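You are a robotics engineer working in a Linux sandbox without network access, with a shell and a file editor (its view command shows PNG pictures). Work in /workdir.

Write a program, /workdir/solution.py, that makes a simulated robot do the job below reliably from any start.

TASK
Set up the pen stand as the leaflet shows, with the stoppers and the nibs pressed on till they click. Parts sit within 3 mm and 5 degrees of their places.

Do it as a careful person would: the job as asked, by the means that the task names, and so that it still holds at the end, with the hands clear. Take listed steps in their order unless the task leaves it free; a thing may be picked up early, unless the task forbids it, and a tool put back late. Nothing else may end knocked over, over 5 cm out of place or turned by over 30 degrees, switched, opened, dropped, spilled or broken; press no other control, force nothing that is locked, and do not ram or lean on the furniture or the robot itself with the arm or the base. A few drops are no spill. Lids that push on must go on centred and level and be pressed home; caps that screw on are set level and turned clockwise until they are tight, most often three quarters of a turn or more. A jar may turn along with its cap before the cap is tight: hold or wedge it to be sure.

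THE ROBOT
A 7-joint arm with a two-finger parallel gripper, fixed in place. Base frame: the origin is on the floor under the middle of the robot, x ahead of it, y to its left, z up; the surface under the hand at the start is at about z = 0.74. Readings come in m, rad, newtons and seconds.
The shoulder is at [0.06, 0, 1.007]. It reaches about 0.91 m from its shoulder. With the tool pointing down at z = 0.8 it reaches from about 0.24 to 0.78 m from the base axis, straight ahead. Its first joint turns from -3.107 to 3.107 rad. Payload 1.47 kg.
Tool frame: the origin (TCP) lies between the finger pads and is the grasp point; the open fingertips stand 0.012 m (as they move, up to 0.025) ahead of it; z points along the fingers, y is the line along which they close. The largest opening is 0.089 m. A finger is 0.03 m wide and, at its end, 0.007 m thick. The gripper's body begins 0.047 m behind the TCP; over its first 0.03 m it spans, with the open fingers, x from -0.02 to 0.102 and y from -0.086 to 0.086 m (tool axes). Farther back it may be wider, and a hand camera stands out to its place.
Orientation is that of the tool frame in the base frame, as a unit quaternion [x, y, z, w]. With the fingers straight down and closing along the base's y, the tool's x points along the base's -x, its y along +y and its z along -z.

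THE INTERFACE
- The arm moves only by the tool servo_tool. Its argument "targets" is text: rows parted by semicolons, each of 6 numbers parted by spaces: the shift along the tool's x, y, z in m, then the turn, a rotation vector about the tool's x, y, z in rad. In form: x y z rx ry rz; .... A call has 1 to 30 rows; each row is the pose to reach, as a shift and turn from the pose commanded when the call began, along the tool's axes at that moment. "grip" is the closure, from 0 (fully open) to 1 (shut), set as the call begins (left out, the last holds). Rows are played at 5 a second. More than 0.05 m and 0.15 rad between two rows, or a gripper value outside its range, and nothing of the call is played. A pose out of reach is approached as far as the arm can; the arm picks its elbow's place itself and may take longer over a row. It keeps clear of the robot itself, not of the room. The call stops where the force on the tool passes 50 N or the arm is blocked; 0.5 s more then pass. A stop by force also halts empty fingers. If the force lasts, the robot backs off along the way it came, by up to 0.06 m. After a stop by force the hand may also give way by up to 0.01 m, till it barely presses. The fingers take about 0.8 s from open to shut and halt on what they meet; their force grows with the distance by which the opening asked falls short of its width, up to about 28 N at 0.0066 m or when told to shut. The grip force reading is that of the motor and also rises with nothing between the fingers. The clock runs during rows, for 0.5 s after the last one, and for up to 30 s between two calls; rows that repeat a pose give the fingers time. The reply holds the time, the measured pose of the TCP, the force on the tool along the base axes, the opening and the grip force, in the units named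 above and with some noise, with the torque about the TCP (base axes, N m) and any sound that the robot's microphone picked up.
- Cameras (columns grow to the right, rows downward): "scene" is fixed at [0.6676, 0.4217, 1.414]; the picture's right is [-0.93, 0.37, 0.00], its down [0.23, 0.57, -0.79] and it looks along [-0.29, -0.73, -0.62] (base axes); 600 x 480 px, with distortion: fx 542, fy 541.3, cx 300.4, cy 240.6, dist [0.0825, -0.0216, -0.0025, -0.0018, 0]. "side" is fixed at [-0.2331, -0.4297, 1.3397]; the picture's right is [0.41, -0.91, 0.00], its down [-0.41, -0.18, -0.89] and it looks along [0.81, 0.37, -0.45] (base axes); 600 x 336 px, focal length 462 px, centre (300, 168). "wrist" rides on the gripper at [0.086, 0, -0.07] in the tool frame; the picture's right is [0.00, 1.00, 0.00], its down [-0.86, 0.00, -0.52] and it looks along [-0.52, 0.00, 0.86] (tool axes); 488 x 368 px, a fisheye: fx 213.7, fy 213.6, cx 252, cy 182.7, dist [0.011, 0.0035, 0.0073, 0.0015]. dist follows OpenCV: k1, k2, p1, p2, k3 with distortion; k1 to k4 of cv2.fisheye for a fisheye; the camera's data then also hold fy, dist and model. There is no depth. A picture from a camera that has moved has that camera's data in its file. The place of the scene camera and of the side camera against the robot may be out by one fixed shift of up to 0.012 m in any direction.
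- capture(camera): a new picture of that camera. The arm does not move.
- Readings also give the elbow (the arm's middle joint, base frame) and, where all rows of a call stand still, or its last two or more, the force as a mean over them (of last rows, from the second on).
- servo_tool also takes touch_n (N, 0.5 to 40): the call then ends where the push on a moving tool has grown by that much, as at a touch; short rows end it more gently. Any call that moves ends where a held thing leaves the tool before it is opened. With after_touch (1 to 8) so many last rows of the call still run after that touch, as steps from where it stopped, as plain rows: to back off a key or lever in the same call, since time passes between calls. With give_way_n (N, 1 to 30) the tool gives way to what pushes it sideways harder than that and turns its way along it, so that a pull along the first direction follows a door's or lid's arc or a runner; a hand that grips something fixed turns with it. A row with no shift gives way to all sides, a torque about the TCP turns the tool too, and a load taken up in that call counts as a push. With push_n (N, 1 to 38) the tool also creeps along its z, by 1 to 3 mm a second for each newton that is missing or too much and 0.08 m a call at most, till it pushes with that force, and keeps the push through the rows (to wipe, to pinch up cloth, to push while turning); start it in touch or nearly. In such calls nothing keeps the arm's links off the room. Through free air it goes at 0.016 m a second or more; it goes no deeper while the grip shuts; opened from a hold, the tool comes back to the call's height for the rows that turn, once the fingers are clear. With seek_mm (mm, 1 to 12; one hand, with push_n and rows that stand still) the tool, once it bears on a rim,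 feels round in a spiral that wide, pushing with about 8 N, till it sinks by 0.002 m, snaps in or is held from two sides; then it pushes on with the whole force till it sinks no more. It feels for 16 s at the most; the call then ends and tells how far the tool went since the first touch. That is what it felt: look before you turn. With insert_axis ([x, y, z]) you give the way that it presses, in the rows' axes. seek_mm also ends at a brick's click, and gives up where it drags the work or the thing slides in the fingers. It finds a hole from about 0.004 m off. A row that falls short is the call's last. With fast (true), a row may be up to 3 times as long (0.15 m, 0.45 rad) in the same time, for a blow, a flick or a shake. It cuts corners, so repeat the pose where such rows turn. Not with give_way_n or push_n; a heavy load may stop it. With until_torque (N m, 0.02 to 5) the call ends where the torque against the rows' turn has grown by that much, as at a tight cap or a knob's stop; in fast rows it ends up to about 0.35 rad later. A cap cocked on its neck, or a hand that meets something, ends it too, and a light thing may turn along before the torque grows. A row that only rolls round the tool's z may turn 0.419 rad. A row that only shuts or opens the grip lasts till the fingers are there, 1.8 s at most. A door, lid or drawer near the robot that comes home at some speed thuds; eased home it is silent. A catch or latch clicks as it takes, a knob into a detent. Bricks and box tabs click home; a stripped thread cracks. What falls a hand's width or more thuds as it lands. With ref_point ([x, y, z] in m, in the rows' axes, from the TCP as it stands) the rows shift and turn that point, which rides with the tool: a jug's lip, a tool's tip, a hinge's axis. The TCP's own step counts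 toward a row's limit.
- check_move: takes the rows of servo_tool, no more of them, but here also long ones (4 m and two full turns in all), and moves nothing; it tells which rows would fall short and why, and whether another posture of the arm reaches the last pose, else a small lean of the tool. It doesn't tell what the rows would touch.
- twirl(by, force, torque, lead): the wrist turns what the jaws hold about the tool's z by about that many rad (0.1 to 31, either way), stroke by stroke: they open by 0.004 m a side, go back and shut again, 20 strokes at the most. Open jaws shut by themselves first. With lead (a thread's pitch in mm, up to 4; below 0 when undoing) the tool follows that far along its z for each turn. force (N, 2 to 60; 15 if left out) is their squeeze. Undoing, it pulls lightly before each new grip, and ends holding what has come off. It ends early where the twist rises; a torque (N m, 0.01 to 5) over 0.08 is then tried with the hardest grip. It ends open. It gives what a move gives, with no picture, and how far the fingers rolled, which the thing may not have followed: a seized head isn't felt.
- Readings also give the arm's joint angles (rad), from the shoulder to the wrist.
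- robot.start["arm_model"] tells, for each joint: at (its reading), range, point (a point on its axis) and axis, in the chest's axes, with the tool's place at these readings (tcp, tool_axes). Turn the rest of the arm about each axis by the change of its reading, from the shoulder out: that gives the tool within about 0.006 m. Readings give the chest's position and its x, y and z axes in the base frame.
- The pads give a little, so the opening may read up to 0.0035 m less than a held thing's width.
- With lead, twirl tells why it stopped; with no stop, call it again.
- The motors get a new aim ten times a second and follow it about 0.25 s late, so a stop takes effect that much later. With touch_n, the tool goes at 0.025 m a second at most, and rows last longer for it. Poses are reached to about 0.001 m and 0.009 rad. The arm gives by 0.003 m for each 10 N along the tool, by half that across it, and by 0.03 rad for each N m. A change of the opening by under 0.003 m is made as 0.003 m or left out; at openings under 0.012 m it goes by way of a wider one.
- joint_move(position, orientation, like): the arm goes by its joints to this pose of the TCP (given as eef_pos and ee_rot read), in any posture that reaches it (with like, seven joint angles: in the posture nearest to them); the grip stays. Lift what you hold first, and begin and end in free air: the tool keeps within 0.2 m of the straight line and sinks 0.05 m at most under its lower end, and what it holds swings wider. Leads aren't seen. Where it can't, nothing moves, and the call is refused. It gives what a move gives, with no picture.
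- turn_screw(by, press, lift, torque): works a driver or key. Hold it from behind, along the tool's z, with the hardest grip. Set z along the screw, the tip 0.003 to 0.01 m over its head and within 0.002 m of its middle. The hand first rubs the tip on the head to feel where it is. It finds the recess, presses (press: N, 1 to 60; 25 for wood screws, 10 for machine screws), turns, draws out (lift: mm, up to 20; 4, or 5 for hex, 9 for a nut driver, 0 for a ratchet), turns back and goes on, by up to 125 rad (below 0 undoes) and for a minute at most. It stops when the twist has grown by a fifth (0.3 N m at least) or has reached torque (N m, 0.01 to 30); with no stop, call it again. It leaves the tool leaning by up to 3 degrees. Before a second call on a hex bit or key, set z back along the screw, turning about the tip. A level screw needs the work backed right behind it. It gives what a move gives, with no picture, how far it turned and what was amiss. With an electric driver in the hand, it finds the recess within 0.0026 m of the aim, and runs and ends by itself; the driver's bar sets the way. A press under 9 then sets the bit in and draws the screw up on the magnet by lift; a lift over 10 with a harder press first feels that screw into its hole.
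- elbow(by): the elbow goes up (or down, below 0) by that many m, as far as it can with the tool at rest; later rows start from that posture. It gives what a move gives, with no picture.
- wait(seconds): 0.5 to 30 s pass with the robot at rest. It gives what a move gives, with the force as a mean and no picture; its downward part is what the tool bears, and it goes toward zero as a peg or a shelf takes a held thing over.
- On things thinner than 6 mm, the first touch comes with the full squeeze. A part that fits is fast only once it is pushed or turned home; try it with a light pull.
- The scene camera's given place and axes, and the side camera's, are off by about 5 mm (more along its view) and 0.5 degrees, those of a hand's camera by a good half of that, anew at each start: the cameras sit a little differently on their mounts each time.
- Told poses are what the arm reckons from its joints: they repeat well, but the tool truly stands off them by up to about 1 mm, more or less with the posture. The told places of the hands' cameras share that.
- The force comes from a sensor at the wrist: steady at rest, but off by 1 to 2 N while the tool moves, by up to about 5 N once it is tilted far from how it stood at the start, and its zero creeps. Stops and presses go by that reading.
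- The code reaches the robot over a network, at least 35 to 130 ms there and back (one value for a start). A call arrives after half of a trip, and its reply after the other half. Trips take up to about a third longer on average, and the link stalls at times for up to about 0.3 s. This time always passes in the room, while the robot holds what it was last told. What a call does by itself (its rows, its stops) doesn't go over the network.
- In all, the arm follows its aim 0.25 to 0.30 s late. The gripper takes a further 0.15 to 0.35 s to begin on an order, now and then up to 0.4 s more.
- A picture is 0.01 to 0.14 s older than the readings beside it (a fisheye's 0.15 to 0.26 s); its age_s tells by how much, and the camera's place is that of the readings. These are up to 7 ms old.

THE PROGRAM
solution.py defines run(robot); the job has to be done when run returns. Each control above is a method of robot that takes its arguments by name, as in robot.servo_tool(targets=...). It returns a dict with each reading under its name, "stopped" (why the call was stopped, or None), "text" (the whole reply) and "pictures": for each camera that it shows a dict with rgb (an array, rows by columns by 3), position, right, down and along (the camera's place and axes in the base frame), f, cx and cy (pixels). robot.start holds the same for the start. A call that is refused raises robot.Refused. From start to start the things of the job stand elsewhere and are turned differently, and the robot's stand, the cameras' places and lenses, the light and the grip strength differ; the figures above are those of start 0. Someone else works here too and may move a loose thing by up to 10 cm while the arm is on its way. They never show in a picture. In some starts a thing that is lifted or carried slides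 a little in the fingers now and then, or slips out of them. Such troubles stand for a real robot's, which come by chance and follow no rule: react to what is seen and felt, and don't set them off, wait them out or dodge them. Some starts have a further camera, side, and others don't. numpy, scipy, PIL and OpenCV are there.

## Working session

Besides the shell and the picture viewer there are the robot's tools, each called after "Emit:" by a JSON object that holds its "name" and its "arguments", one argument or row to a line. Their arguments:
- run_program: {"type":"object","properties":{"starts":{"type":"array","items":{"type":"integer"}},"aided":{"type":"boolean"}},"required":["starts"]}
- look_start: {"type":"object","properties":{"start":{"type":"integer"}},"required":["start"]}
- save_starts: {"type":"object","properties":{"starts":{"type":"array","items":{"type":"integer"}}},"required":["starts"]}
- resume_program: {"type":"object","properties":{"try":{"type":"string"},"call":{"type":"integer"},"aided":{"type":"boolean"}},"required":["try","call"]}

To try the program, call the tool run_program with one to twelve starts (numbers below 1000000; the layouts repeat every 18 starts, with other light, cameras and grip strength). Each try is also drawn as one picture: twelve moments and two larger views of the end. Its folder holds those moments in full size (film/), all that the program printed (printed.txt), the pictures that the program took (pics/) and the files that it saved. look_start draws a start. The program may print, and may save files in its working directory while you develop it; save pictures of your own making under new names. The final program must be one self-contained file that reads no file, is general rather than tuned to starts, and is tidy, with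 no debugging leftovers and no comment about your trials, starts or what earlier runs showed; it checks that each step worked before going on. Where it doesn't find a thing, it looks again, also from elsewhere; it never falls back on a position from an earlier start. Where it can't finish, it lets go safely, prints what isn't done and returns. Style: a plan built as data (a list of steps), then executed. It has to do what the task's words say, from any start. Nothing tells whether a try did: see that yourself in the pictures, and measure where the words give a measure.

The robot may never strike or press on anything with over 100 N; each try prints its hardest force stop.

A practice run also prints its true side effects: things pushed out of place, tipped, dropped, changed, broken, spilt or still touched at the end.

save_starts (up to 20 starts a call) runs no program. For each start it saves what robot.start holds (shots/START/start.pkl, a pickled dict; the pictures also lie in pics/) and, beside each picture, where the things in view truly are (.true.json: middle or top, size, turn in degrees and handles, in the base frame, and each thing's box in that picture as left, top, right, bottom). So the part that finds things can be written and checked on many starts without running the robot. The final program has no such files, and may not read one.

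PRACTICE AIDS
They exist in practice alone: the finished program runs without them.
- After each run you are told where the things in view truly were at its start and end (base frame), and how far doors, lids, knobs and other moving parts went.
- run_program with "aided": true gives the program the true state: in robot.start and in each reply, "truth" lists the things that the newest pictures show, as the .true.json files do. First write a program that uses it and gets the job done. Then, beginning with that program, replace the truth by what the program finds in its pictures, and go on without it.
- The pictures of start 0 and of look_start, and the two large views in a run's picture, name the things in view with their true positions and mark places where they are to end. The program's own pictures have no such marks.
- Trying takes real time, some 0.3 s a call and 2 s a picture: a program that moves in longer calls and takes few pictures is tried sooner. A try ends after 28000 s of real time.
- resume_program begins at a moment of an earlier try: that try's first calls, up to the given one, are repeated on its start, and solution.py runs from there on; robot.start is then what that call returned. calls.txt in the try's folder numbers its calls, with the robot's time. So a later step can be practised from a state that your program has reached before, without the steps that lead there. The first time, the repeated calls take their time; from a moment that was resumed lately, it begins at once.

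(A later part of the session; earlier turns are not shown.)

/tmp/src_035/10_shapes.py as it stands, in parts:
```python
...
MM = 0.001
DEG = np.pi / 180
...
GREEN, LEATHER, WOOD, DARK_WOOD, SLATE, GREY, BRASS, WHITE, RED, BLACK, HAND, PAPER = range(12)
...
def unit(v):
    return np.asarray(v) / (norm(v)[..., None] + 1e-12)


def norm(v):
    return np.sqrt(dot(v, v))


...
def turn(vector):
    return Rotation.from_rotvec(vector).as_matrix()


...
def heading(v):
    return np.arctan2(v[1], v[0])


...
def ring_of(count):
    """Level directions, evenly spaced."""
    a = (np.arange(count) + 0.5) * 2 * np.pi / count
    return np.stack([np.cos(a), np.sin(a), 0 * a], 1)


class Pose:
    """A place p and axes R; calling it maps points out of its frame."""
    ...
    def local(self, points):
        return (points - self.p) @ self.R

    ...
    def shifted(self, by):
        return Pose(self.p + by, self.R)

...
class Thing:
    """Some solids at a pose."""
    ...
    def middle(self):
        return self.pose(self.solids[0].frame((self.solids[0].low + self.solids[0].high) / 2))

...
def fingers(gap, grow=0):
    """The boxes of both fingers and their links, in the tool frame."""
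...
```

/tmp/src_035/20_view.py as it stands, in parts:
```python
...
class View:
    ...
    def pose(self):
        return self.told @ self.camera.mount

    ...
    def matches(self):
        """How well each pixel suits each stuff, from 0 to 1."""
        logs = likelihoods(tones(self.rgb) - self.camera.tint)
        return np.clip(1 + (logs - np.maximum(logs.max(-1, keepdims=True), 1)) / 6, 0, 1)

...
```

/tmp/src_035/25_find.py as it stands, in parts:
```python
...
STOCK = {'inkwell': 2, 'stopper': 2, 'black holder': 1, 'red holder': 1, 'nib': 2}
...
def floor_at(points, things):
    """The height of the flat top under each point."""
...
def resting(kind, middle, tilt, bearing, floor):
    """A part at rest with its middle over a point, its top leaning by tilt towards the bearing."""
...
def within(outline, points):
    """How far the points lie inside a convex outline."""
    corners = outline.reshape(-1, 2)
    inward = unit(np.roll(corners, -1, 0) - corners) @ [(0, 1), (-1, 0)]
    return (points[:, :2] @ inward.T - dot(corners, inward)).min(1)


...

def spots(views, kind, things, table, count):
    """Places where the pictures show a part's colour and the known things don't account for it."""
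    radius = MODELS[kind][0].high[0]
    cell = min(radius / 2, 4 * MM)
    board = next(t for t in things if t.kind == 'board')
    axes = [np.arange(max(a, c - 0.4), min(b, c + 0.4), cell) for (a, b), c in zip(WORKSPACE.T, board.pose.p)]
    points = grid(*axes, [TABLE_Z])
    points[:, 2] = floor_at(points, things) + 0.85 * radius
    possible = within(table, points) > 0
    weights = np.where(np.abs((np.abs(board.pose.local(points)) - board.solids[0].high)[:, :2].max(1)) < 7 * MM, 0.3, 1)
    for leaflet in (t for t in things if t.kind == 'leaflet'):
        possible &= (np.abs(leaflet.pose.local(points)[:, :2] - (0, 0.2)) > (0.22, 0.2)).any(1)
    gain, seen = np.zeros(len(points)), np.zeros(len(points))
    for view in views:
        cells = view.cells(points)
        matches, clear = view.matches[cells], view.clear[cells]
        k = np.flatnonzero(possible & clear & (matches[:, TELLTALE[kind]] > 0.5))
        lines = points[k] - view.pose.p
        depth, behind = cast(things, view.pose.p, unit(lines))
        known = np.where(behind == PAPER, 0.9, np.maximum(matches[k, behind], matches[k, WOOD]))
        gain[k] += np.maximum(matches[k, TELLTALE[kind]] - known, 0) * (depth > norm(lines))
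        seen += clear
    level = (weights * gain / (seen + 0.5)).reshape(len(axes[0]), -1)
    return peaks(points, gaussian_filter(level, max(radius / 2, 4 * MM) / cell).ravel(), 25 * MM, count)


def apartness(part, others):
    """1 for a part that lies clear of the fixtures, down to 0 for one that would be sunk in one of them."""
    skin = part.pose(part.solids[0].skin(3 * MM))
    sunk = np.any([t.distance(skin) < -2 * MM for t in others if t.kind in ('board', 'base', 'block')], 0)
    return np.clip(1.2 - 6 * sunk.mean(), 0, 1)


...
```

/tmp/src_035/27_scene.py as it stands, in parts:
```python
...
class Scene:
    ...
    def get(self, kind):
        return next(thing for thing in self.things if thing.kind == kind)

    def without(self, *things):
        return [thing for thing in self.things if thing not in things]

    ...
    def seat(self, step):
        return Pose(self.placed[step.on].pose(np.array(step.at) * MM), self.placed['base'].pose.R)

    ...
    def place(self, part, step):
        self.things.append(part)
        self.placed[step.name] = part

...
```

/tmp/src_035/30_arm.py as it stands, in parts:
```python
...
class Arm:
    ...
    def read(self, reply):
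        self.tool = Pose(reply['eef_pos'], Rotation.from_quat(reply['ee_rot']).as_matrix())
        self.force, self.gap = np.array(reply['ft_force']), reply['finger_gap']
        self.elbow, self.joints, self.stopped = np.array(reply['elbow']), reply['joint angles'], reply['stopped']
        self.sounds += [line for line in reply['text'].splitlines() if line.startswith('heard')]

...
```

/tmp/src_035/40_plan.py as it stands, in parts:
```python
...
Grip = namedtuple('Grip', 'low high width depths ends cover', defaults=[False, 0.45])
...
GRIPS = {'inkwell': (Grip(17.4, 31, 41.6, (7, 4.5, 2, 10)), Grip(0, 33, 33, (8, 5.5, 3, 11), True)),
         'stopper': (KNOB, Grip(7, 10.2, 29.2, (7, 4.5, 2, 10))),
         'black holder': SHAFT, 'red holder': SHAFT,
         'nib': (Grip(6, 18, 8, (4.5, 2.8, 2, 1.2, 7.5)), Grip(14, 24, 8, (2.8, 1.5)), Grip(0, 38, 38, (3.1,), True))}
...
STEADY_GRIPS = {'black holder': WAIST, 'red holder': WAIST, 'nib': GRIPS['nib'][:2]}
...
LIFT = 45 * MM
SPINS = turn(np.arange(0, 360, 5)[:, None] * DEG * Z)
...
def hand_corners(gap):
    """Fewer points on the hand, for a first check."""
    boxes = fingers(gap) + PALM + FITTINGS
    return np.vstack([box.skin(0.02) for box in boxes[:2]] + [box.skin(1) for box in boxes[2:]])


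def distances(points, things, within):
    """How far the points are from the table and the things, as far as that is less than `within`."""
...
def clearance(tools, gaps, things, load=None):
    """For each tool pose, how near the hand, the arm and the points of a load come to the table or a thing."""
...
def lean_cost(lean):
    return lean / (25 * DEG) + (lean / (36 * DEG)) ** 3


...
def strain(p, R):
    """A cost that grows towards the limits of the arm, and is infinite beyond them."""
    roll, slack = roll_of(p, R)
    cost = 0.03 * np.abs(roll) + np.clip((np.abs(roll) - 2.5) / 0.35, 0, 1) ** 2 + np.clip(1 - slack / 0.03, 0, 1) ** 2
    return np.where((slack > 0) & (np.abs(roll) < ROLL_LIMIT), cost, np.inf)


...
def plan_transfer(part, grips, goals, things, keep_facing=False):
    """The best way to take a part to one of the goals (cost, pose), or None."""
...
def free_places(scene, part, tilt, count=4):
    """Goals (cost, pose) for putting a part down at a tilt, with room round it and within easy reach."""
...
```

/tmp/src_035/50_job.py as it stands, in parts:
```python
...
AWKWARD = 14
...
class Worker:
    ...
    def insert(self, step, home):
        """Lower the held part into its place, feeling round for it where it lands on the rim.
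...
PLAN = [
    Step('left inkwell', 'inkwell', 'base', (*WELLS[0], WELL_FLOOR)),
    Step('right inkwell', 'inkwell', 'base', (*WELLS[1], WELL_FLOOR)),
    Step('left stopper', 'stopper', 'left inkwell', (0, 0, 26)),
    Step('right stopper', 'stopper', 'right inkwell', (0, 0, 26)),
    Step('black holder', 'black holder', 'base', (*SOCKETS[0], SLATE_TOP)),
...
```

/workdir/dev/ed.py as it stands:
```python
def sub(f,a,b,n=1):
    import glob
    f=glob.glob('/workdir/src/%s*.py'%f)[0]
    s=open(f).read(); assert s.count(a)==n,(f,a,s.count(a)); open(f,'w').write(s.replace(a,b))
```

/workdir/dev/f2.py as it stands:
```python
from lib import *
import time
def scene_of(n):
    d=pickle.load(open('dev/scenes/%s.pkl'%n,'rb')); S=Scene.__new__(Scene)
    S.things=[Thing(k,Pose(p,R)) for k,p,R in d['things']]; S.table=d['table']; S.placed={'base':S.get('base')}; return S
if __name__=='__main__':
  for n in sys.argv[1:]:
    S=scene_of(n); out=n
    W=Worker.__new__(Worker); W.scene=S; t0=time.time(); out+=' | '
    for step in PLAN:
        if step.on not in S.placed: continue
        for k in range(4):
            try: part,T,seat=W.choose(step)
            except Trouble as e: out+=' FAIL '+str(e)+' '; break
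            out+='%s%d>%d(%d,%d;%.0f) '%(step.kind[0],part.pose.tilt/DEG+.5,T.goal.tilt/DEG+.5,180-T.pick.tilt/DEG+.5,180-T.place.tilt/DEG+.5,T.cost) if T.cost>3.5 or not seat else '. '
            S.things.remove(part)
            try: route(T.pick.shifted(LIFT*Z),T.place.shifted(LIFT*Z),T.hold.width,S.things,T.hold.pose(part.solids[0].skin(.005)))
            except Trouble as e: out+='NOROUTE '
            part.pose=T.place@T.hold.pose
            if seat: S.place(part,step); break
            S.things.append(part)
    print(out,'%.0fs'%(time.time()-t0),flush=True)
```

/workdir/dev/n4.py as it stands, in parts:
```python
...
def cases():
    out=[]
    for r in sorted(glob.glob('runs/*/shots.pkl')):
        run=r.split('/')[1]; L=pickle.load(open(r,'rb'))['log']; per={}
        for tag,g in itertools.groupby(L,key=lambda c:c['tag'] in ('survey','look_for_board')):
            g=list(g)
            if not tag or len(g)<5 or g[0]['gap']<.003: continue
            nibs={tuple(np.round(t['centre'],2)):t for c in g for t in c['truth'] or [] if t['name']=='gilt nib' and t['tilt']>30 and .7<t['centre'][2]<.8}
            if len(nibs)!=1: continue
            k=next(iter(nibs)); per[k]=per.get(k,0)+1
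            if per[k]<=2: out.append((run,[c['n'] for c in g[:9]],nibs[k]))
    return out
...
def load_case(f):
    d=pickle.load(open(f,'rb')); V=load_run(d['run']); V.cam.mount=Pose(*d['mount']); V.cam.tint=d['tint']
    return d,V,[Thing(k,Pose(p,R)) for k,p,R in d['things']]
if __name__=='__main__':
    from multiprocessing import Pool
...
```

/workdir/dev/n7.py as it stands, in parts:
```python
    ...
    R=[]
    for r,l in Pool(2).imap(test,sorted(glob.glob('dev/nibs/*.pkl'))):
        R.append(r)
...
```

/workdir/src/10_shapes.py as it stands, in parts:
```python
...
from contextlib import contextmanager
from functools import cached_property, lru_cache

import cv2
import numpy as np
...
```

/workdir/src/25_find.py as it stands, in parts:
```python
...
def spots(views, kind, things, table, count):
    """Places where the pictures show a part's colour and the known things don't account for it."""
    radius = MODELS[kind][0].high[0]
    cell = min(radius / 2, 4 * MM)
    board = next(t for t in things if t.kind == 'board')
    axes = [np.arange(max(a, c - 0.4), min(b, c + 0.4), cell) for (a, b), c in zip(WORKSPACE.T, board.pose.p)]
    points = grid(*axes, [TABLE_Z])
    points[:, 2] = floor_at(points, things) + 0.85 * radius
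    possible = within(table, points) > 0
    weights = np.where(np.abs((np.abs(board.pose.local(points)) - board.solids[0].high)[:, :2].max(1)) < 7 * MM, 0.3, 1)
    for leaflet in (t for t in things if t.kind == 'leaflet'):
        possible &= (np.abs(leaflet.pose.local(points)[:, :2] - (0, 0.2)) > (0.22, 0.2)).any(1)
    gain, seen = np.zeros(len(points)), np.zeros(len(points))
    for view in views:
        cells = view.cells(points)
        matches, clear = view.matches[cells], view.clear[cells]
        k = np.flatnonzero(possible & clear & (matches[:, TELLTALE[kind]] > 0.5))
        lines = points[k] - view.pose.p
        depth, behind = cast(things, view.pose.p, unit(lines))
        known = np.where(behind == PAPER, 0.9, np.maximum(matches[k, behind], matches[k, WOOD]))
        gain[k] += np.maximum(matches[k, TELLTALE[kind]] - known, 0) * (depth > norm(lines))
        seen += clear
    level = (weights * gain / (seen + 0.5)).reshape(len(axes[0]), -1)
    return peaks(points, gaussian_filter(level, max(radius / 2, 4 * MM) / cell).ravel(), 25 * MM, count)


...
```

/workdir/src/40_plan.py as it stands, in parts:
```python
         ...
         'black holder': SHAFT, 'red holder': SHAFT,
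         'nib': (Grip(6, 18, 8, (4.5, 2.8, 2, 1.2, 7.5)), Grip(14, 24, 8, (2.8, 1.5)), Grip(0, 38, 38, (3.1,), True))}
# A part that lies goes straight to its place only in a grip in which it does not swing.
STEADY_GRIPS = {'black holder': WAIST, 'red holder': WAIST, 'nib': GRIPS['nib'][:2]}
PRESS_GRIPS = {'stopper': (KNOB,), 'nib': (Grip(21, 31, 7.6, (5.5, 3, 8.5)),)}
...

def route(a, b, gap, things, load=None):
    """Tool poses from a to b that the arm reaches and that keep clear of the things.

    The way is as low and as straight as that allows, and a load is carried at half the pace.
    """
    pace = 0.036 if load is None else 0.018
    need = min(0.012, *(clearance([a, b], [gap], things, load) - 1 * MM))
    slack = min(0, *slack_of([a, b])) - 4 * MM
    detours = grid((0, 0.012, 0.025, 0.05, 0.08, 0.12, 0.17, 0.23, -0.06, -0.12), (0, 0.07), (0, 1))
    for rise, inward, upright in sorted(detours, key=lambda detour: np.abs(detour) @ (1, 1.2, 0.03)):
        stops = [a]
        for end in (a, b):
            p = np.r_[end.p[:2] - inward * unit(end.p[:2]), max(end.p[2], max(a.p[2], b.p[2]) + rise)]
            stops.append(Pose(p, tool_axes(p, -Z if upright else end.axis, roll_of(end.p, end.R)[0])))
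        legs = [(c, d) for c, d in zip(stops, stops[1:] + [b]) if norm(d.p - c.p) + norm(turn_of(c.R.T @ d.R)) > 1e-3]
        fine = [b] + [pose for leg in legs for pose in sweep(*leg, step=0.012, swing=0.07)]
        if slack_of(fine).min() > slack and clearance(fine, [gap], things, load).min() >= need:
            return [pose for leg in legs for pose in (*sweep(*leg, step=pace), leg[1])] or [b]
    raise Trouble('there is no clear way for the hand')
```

View /tmp/p.png

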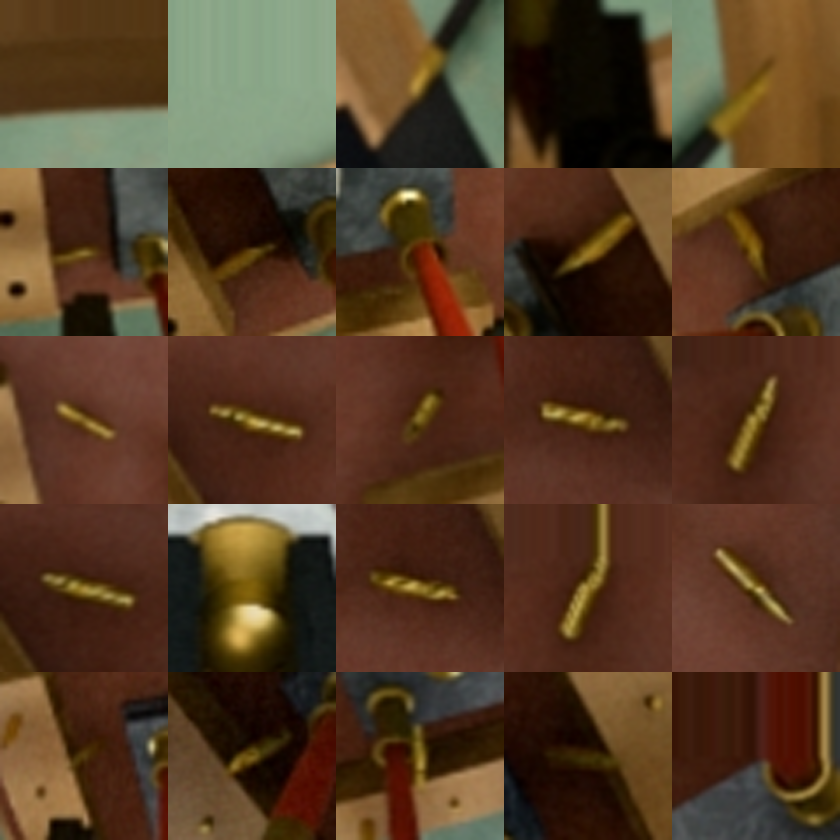

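```bash
cd /workdir && cat > dev/n8.py <<'EOF'
from n4 import *
import inspect
SRC=open('src/25_find.py').read(); a=SRC.index('def spots('); SRC=SRC[a:SRC.index('def apartness')]
VAR={'base':SRC}
W="    for leaflet in"
for far in (1,0.3):
  for wood in (1,0.75,0.5):
    s=SRC.replace("matches[k, WOOD]","%g * matches[k, WOOD]"%wood)
    s=s.replace(W,"    weights = weights * np.interp((np.abs(board.pose.local(points)) - board.solids[0].high)[:, :2].max(1), (0.05, 0.15), (1, %g))\n"%far+W)
    VAR['f%g w%g'%(far,wood)]=s
def test(f):
    d,V,things=load_case(f); t=d['t']; c=np.array(t['centre']); views=[V[k] for k in d['g'][:5]]
    true=[np.array(u['centre']) for v in views for u in v.truth or [] if u['name']=='gilt nib' and u['tilt']<30]
    things=[u for u in things if u.kind!='nib' or any(norm(u.middle-p)<.01 for p in true)]
    out=[]
    for s in VAR.values():
        g=dict(globals()); exec(s,g); S=g['spots'](views,'nib',things,d['table'],14)
        out.append(next((k for k,s in enumerate(S) if norm((s-c)[:2])<.018),15))
    return out
if __name__=='__main__':
    from multiprocessing import Pool
    R=np.array(Pool(2).map(test,[f for f in sorted(glob.glob('dev/nibs/*.pkl')) if '018_start47' not in f]))
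    for k,r in zip(VAR,R.T): print(k,sorted(r[r>0].tolist()))
EOF
export OMP_NUM_THREADS=1 OPENBLAS_NUM_THREADS=1; timeout 500 python3 dev/n8.py
```

```text
base [1, 1, 1, 1, 2, 4, 7, 7]
f1 w1 [1, 1, 1, 1, 2, 4, 7, 7]
f1 w0.75 [1, 1, 1, 2]
f1 w0.5 [1, 1, 1]
f0.3 w1 [1, 2]
f0.3 w0.75 [1]
f0.3 w0.5 [1]
```

```bash
cd /workdir && grep -n "def grid" -A4 src/10_shapes.py; grep -n "def ring_of" -A4 src/10_shapes.py; sed -n '/^class Pose/,/^# ---/p' src/10_shapes.py | head -42; python3 - <<'EOF'
import glob,re
for kind in ('nib','stopper'):
    F=[]
    for f in glob.glob('/workdir/runs/03[04]_*/trace.txt'):
        L=open(f).read().split('\n'); on=False; last=0
        for l in L:
            if '> press' in l: on=kind in l; last=0
            elif on and '#' in l:
                m=re.search(r'F\(\S+ \S+ (\S+)\)',l)
                if m:
                    last=max(last,float(m.group(1)))
                    if 'heard' in l: F.append(last); on=False
            elif on and '= ' in l: F.append(-last); on=False
    F.sort(); print(kind,len(F),F[:4],F[len(F)//2],F[-4:])
EOF
```

```text
63:def grid(*axes):
64-    """All combinations of the values, one to a row."""
65-    return np.stack(np.meshgrid(*axes, indexing='ij'), -1).reshape(-1, len(axes))
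66-
67-
68:def ring_of(count):
69-    """Level directions, evenly spaced."""
70-    a = (np.arange(count) + 0.5) * 2 * np.pi / count
71-    return np.stack([np.cos(a), np.sin(a), 0 * a], 1)
72-
class Pose:
    """A place p and axes R; calling it maps points out of its frame."""

    def __init__(self, p=(0, 0, 0), R=np.eye(3)):
        self.p, self.R = np.array(p, float), np.array(R, float)

    def __call__(self, points):
        return np.asarray(points) @ self.R.T + self.p

    def __matmul__(self, other):
        return Pose(self(other.p), self.R @ other.R)

    def local(self, points):
        return (points - self.p) @ self.R

    def inverse(self):
        return Pose(-self.p @ self.R, self.R.T)

    def shifted(self, by):
        return Pose(self.p + by, self.R)

    @property
    def axis(self):
        return self.R[:, 2]

    @property
    def tilt(self):
        return angle(self.axis, Z)


# Each solid tells how far points are from it (distance), where rays meet it and what stuff
# they meet there (hit), which edges it shows (outline), and points on its surface (skin).

def slab(origin, rays, low, high):
    """Where rays enter and leave a box."""
    step = 1 / np.where(np.abs(rays) < 1e-9, 1e-9, rays)
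    a, b = (low - origin) * step, (high - origin) * step
    return np.maximum(np.minimum(a, b).max(1), 0), np.maximum(a, b).min(1)


class Box:
    """A box between two corners, with round holes (x, y, radius, height of the floor) in its top, all in mm."""
nib 39 [-17.8, 12.8, 12.9, 12.9] 14.2 [15.8, 15.9, 16.2, 20.5]
stopper 48 [18.3, 18.4, 18.5, 19.1] 20.7 [22.5, 22.7, 23.0, 23.2]
```

```bash
cd /workdir && python3 - <<'EOF'
import glob,re
for f in sorted(glob.glob('/workdir/runs/03[0-9]_*/trace.txt')):
    L=open(f).read().split('\n'); on=False
    for k,l in enumerate(L):
        if '> press' in l: on='nib' in l; last=0; k0=k
        elif on and '#' in l:
            m=re.search(r'F\(\S+ \S+ (\S+)\)',l)
            if m:
                last=max(last,float(m.group(1)))
                if 'heard' in l:
                    on=False
                    if last>18: print(f[14:-10],'click',last)
        elif on and ('= ' in l or '!' in l):
            on=False; print(f[14:-10],'none',last,k-k0,l.strip(),[x.strip()[-18:] for x in L[k0-2:k0+14] if 'heard' in x][:1])
EOF
```

```text
030_start220 none 17.8 14 = False []
030_start220 click 20.5
031_start233 click 18.3
032_start240 none 23.7 16 = True []
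032_start240 click 18.4
032_start243 click 20.5
032_start243 none 22.1 18 = True []
032_start246 click 18.8
032_start249 click 20.3
032_start255 click 18.8
038_start287 none 24.0 20 = True []
```

```bash
cd /workdir && cat > /tmp/e1.py <<'EOF'
import sys; sys.path.insert(0,'dev')
from ed import sub
# A: ranking of spots
sub('25','''    weights = np.where(np.abs((np.abs(board.pose.local(points)) - board.solids[0].high)[:, :2].max(1)) < 7 * MM, 0.3, 1)
''','''    outside = (np.abs(board.pose.local(points)) - board.solids[0].high)[:, :2].max(1)
    weights = np.where(np.abs(outside) < 7 * MM, 0.3, np.interp(outside, (0.05, 0.15), (1, 0.3)))
''')
sub('25','np.maximum(matches[k, behind], matches[k, WOOD])','np.maximum(matches[k, behind], 0.7 * matches[k, WOOD])')

# D: shove
sub('40',"""Grip(14, 24, 8, (2.8, 1.5)), Grip(0, 38, 38, (3.1,), True))}""","""Grip(14, 24, 8, (2.8, 1.5)))}""")
sub('40',"""'nib': GRIPS['nib'][:2]}""","""'nib': GRIPS['nib']}""")
sub('40','''def route(a, b, gap, things, load=None):''','''def escapes(scene, part):
    """The straight ways (cost, direction, length) on which a part that lies can slide to more room, best first."""
    things, lengths, radius = scene.without(part), np.arange(0, 0.16, 0.01), part.solids[0].high[0]
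    fixtures = [thing for thing in things if thing.kind != 'board']
    ways = np.vstack([SPINS[::every, 0] @ scene.get(kind).pose.R.T for kind, every in (('base', 3), ('board', 18))])
    ways = unit(ways * (1, 1, 0))
    places = part.middle + lengths[:, None] * ways[:, None]
    free = (distances(places, things, 0.02) > radius - 2 * MM) & (norm(places[..., :2]) < 0.85)
    free &= within(scene.table, places.reshape(-1, 3)).reshape(free.shape) > 0.05
    costs = 8 * lengths + sum(6 * np.clip(1 - distances(places + up * Z, fixtures, room) / room, 0, 1)
                              for up, room in ((0.005, part.radius + 0.02), (0.11, 0.075)))
    costs[:, :2] = np.inf
    costs[~np.logical_and.accumulate(free[:, 1:], 1)[:, np.r_[0, :len(lengths) - 1]]] = np.inf
    return sorted(((c.min(), way, lengths[c.argmin()]) for c, way in zip(costs, ways) if c.min() < np.inf),
                  key=lambda escape: escape[0])


def plan_shove(scene, part):
    """Tool poses from and to which the shut fingertips push a part out of a tight place, or None."""
    things, skin = scene.without(part), part.pose(part.solids[0].skin(2 * MM))
    floor = floor_at(part.middle + ring_of(8) * 2 * MM, things).min()
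    tips, best = np.vstack([box.skin(2 * MM) for box in fingers(0)[:2]]), (np.inf, None)
    leans = [0 * Z] + [lean * DEG * way for lean in (14, 27, 40) for way in SPINS[::9, 0]]
    for escape_cost, way, length in escapes(scene, part):
        frame, pushes = np.stack([way, np.cross(Z, way), Z], 1), []
        for lean, spin in product(leans, SPINS[::18]) if escape_cost < best[0] else ():
            R = turn(lean) @ spin @ np.diag([1, -1, -1])
            ahead, aside, up = (tips @ R.T).T
            height = floor + 1.5 * MM - up.min()
            face = aside[up + height < part.middle[2] + 1.5 * MM]
            back = ((skin - part.middle) @ way).min() - ahead[up + height < skin[:, 2].max()].max() - 4 * MM
            for share in (0.5, 0.15, 0.85):
                p = part.middle + frame @ (back, -face.min() - share * np.ptp(face), height - part.middle[2])
                cost = escape_cost + lean_cost(norm(lean)) + 2 * abs(share - 0.5) + 12 * MM / (np.ptp(face) + 4 * MM)
                pushes.append((cost, Pose(p, frame @ R)))
        path = [LIFT * Z, *(s * way + 3 * MM * Z for s in np.linspace(0, length, 9)), length * way + LIFT * Z]
        for cost, start in sorted(pushes, key=lambda push: push[0]):
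            if cost < best[0] and distances(start(hand_corners(0)) + np.array(path)[:, None], things, 0.01).min() > MM:
                tools = [start.shifted(step) for step in path]
                cost += strain(start.p + path, np.tile(start.R, (len(path), 1, 1))).max()
                if cost < best[0] and clearance(tools, [0], things).min() > 1.5 * MM:
                    best = cost, (start, start.shifted(length * way))
    return best[1]


def route(a, b, gap, things, load=None):''')
sub('10','from functools import cached_property, lru_cache\n','from functools import cached_property, lru_cache\nfrom itertools import product\n')
EOF
python3 /tmp/e1.py; cat > dev/g1.py <<'EOF'
"""Lying nibs at random places near the work: what does the planner do?"""
from f2 import *
from multiprocessing import Pool
def setup(seed):
    r=np.random.default_rng(seed); S=scene_of(r.integers(0,16))
    S.things=[t for t in S.things if t.kind not in STOCK]
    for step in PLAN[:7]: S.place(Thing(step.kind,S.seat(step)),step)
    a=S.get('block').pose([0,-.05*np.sign(S.get('block').pose.local(S.get('block').pose.p+0*Z)[1]+1e-9),0]); b=S.seat(PLAN[7]).p
    for _ in range(999):
        p=a+(b-a)*r.uniform(0,1.1)+np.r_[r.normal(0,.035,2),0]; fl=floor_at(p[None],S.things)[0]
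        t=resting('nib',p,90*DEG,r.uniform(0,6.28),fl); sk=t.pose(t.solids[0].skin(.003))
        if distances(sk,S.things,.01).min()>-.0003 and (floor_at(t.pose(np.outer((.008,.02),Z)),S.things)==fl).all(): break
    S.things.append(t); return S,t
def go(seed):
    S,t=setup(seed); step=PLAN[7]; out='%d '%seed; t0=time.time()
    for k in range(4):
        things=S.without(t); q=S.get('base').pose.local(t.middle)*1e3
        out+='(%d,%d,z%d)'%(q[0],q[1],t.middle[2]*1e3)
        T=plan_transfer(t,STEADY_GRIPS['nib'],[(0,S.seat(step))],things)
        if T: out+=' direct(%d,%d;%.0f h%.1f)'%(180-T.pick.tilt/DEG+.5,180-T.place.tilt/DEG+.5,T.cost,T.hold.cost); return k,True,out+' %.0fs'%(time.time()-t0)
        for tilt in (0,90):
            T=plan_transfer(t,GRIPS['nib'],free_places(S,t,tilt),things)
            if T and T.cost<AWKWARD: out+=' down%d(%d,%d;%.0f h%.1f)'%(tilt,180-T.pick.tilt/DEG+.5,180-T.place.tilt/DEG+.5,T.cost,T.hold.cost); return k,True,out+' %.0fs'%(time.time()-t0)
        if T: out+=' awk%.0f'%T.cost
        t1=time.time(); P=plan_shove(S,t)
        if not P: return k,False,out+' STUCK %.0fs'%(time.time()-t0)
        d=P[1].p-P[0].p; out+=' shove(%dmm lean%d %.0fs) '%(norm(d)*1e3,180-P[0].tilt/DEG+.5,time.time()-t1)
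        p=t.middle+d-.004*unit(d); t.pose=resting('nib',p,90*DEG,heading(d)+np.pi/2,floor_at(p[None],things)[0]).pose
    return 4,False,out
if __name__=='__main__':
    R=[]
    for k,ok,out in Pool(2).imap(go,range(int(sys.argv[1]),int(sys.argv[2]))):
        R.append((k,ok))
        if k or not ok or len(sys.argv)>3: print(out,flush=True)
    print(Counter(R))
EOF
export OMP_NUM_THREADS=1 OPENBLAS_NUM_THREADS=1; time timeout 560 python3 dev/g1.py 0 30 v
```

```text
0 (36,79,z753) direct(5,90;30 h5.2) 6s
1 (51,14,z777) STUCK 21s
2 (101,59,z753) shove(59mm lean27 4s) (101,115,z743) direct(0,90;27 h3.0) 15s
3 (140,40,z783) direct(0,90;25 h1.7) 8s
4 (88,-17,z743) shove(19mm lean14 8s) (77,-28,z777) direct(0,90;25 h1.7) 17s
5 (138,5,z783) direct(0,90;25 h1.7) 8s
6 (28,14,z777) STUCK 22s
7 (20,28,z777) direct(0,90;26 h1.7) 8s
8 (22,35,z777) down90(0,0;6 h1.3) 14s
9 (154,-38,z783) direct(84,6;25 h5.5) 8s
10 (98,44,z753) shove(79mm lean27 3s) (98,120,z743) direct(0,90;25 h1.7) 13s
11 (93,81,z753) direct(5,90;30 h6.7) 5s
12 (32,24,z777) down90(0,0;10 h2.8) 9s
13 (60,75,z753) shove(79mm lean14 4s) (133,94,z743) STUCK 19s
14 (214,-32,z743) direct(0,90;26 h3.7) 1s
15 (105,-20,z753) shove(39mm lean14 1s) (105,-56,z753) direct(0,90;25 h1.7) 12s
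16 (155,39,z783) direct(0,90;25 h1.7) 9s
17 (-26,-193,z743) direct(0,90;25 h1.7) 3s
18 (74,13,z777) shove(19mm lean40 11s) (61,5,z777) shove(19mm lean14 8s) (45,5,z777) STUCK 68s
19 (-34,28,z777) shove(19mm lean14 10s) (-26,14,z777) STUCK 42s
20 (92,73,z753) down90(0,0;8 h2.8) 8s
21 (61,75,z753) shove(69mm lean14 4s) (118,108,z753) direct(0,90;25 h1.7) 18s
22 (157,-18,z783) direct(0,90;25 h1.7) 9s
23 (-18,129,z753) direct(0,90;25 h1.7) 7s
24 (146,-1,z783) direct(0,90;26 h1.7) 9s
25 (224,2,z743) direct(0,90;25 h1.7) 2s
26 (75,69,z753) shove(69mm lean27 5s) (138,86,z753) direct(0,90;26 h2.8) 18s
27 (-39,127,z753) direct(0,90;26 h2.8) 5s
28 (157,23,z783) direct(0,90;25 h1.7) 8s
29 (105,19,z753) STUCK 15s
Counter({(0, True): 18, (1, True): 6, (0, False): 3, (1, False): 2, (2, False): 1})
real	3m30.402s
user	6m37.982s
sys	0m0.196s
```

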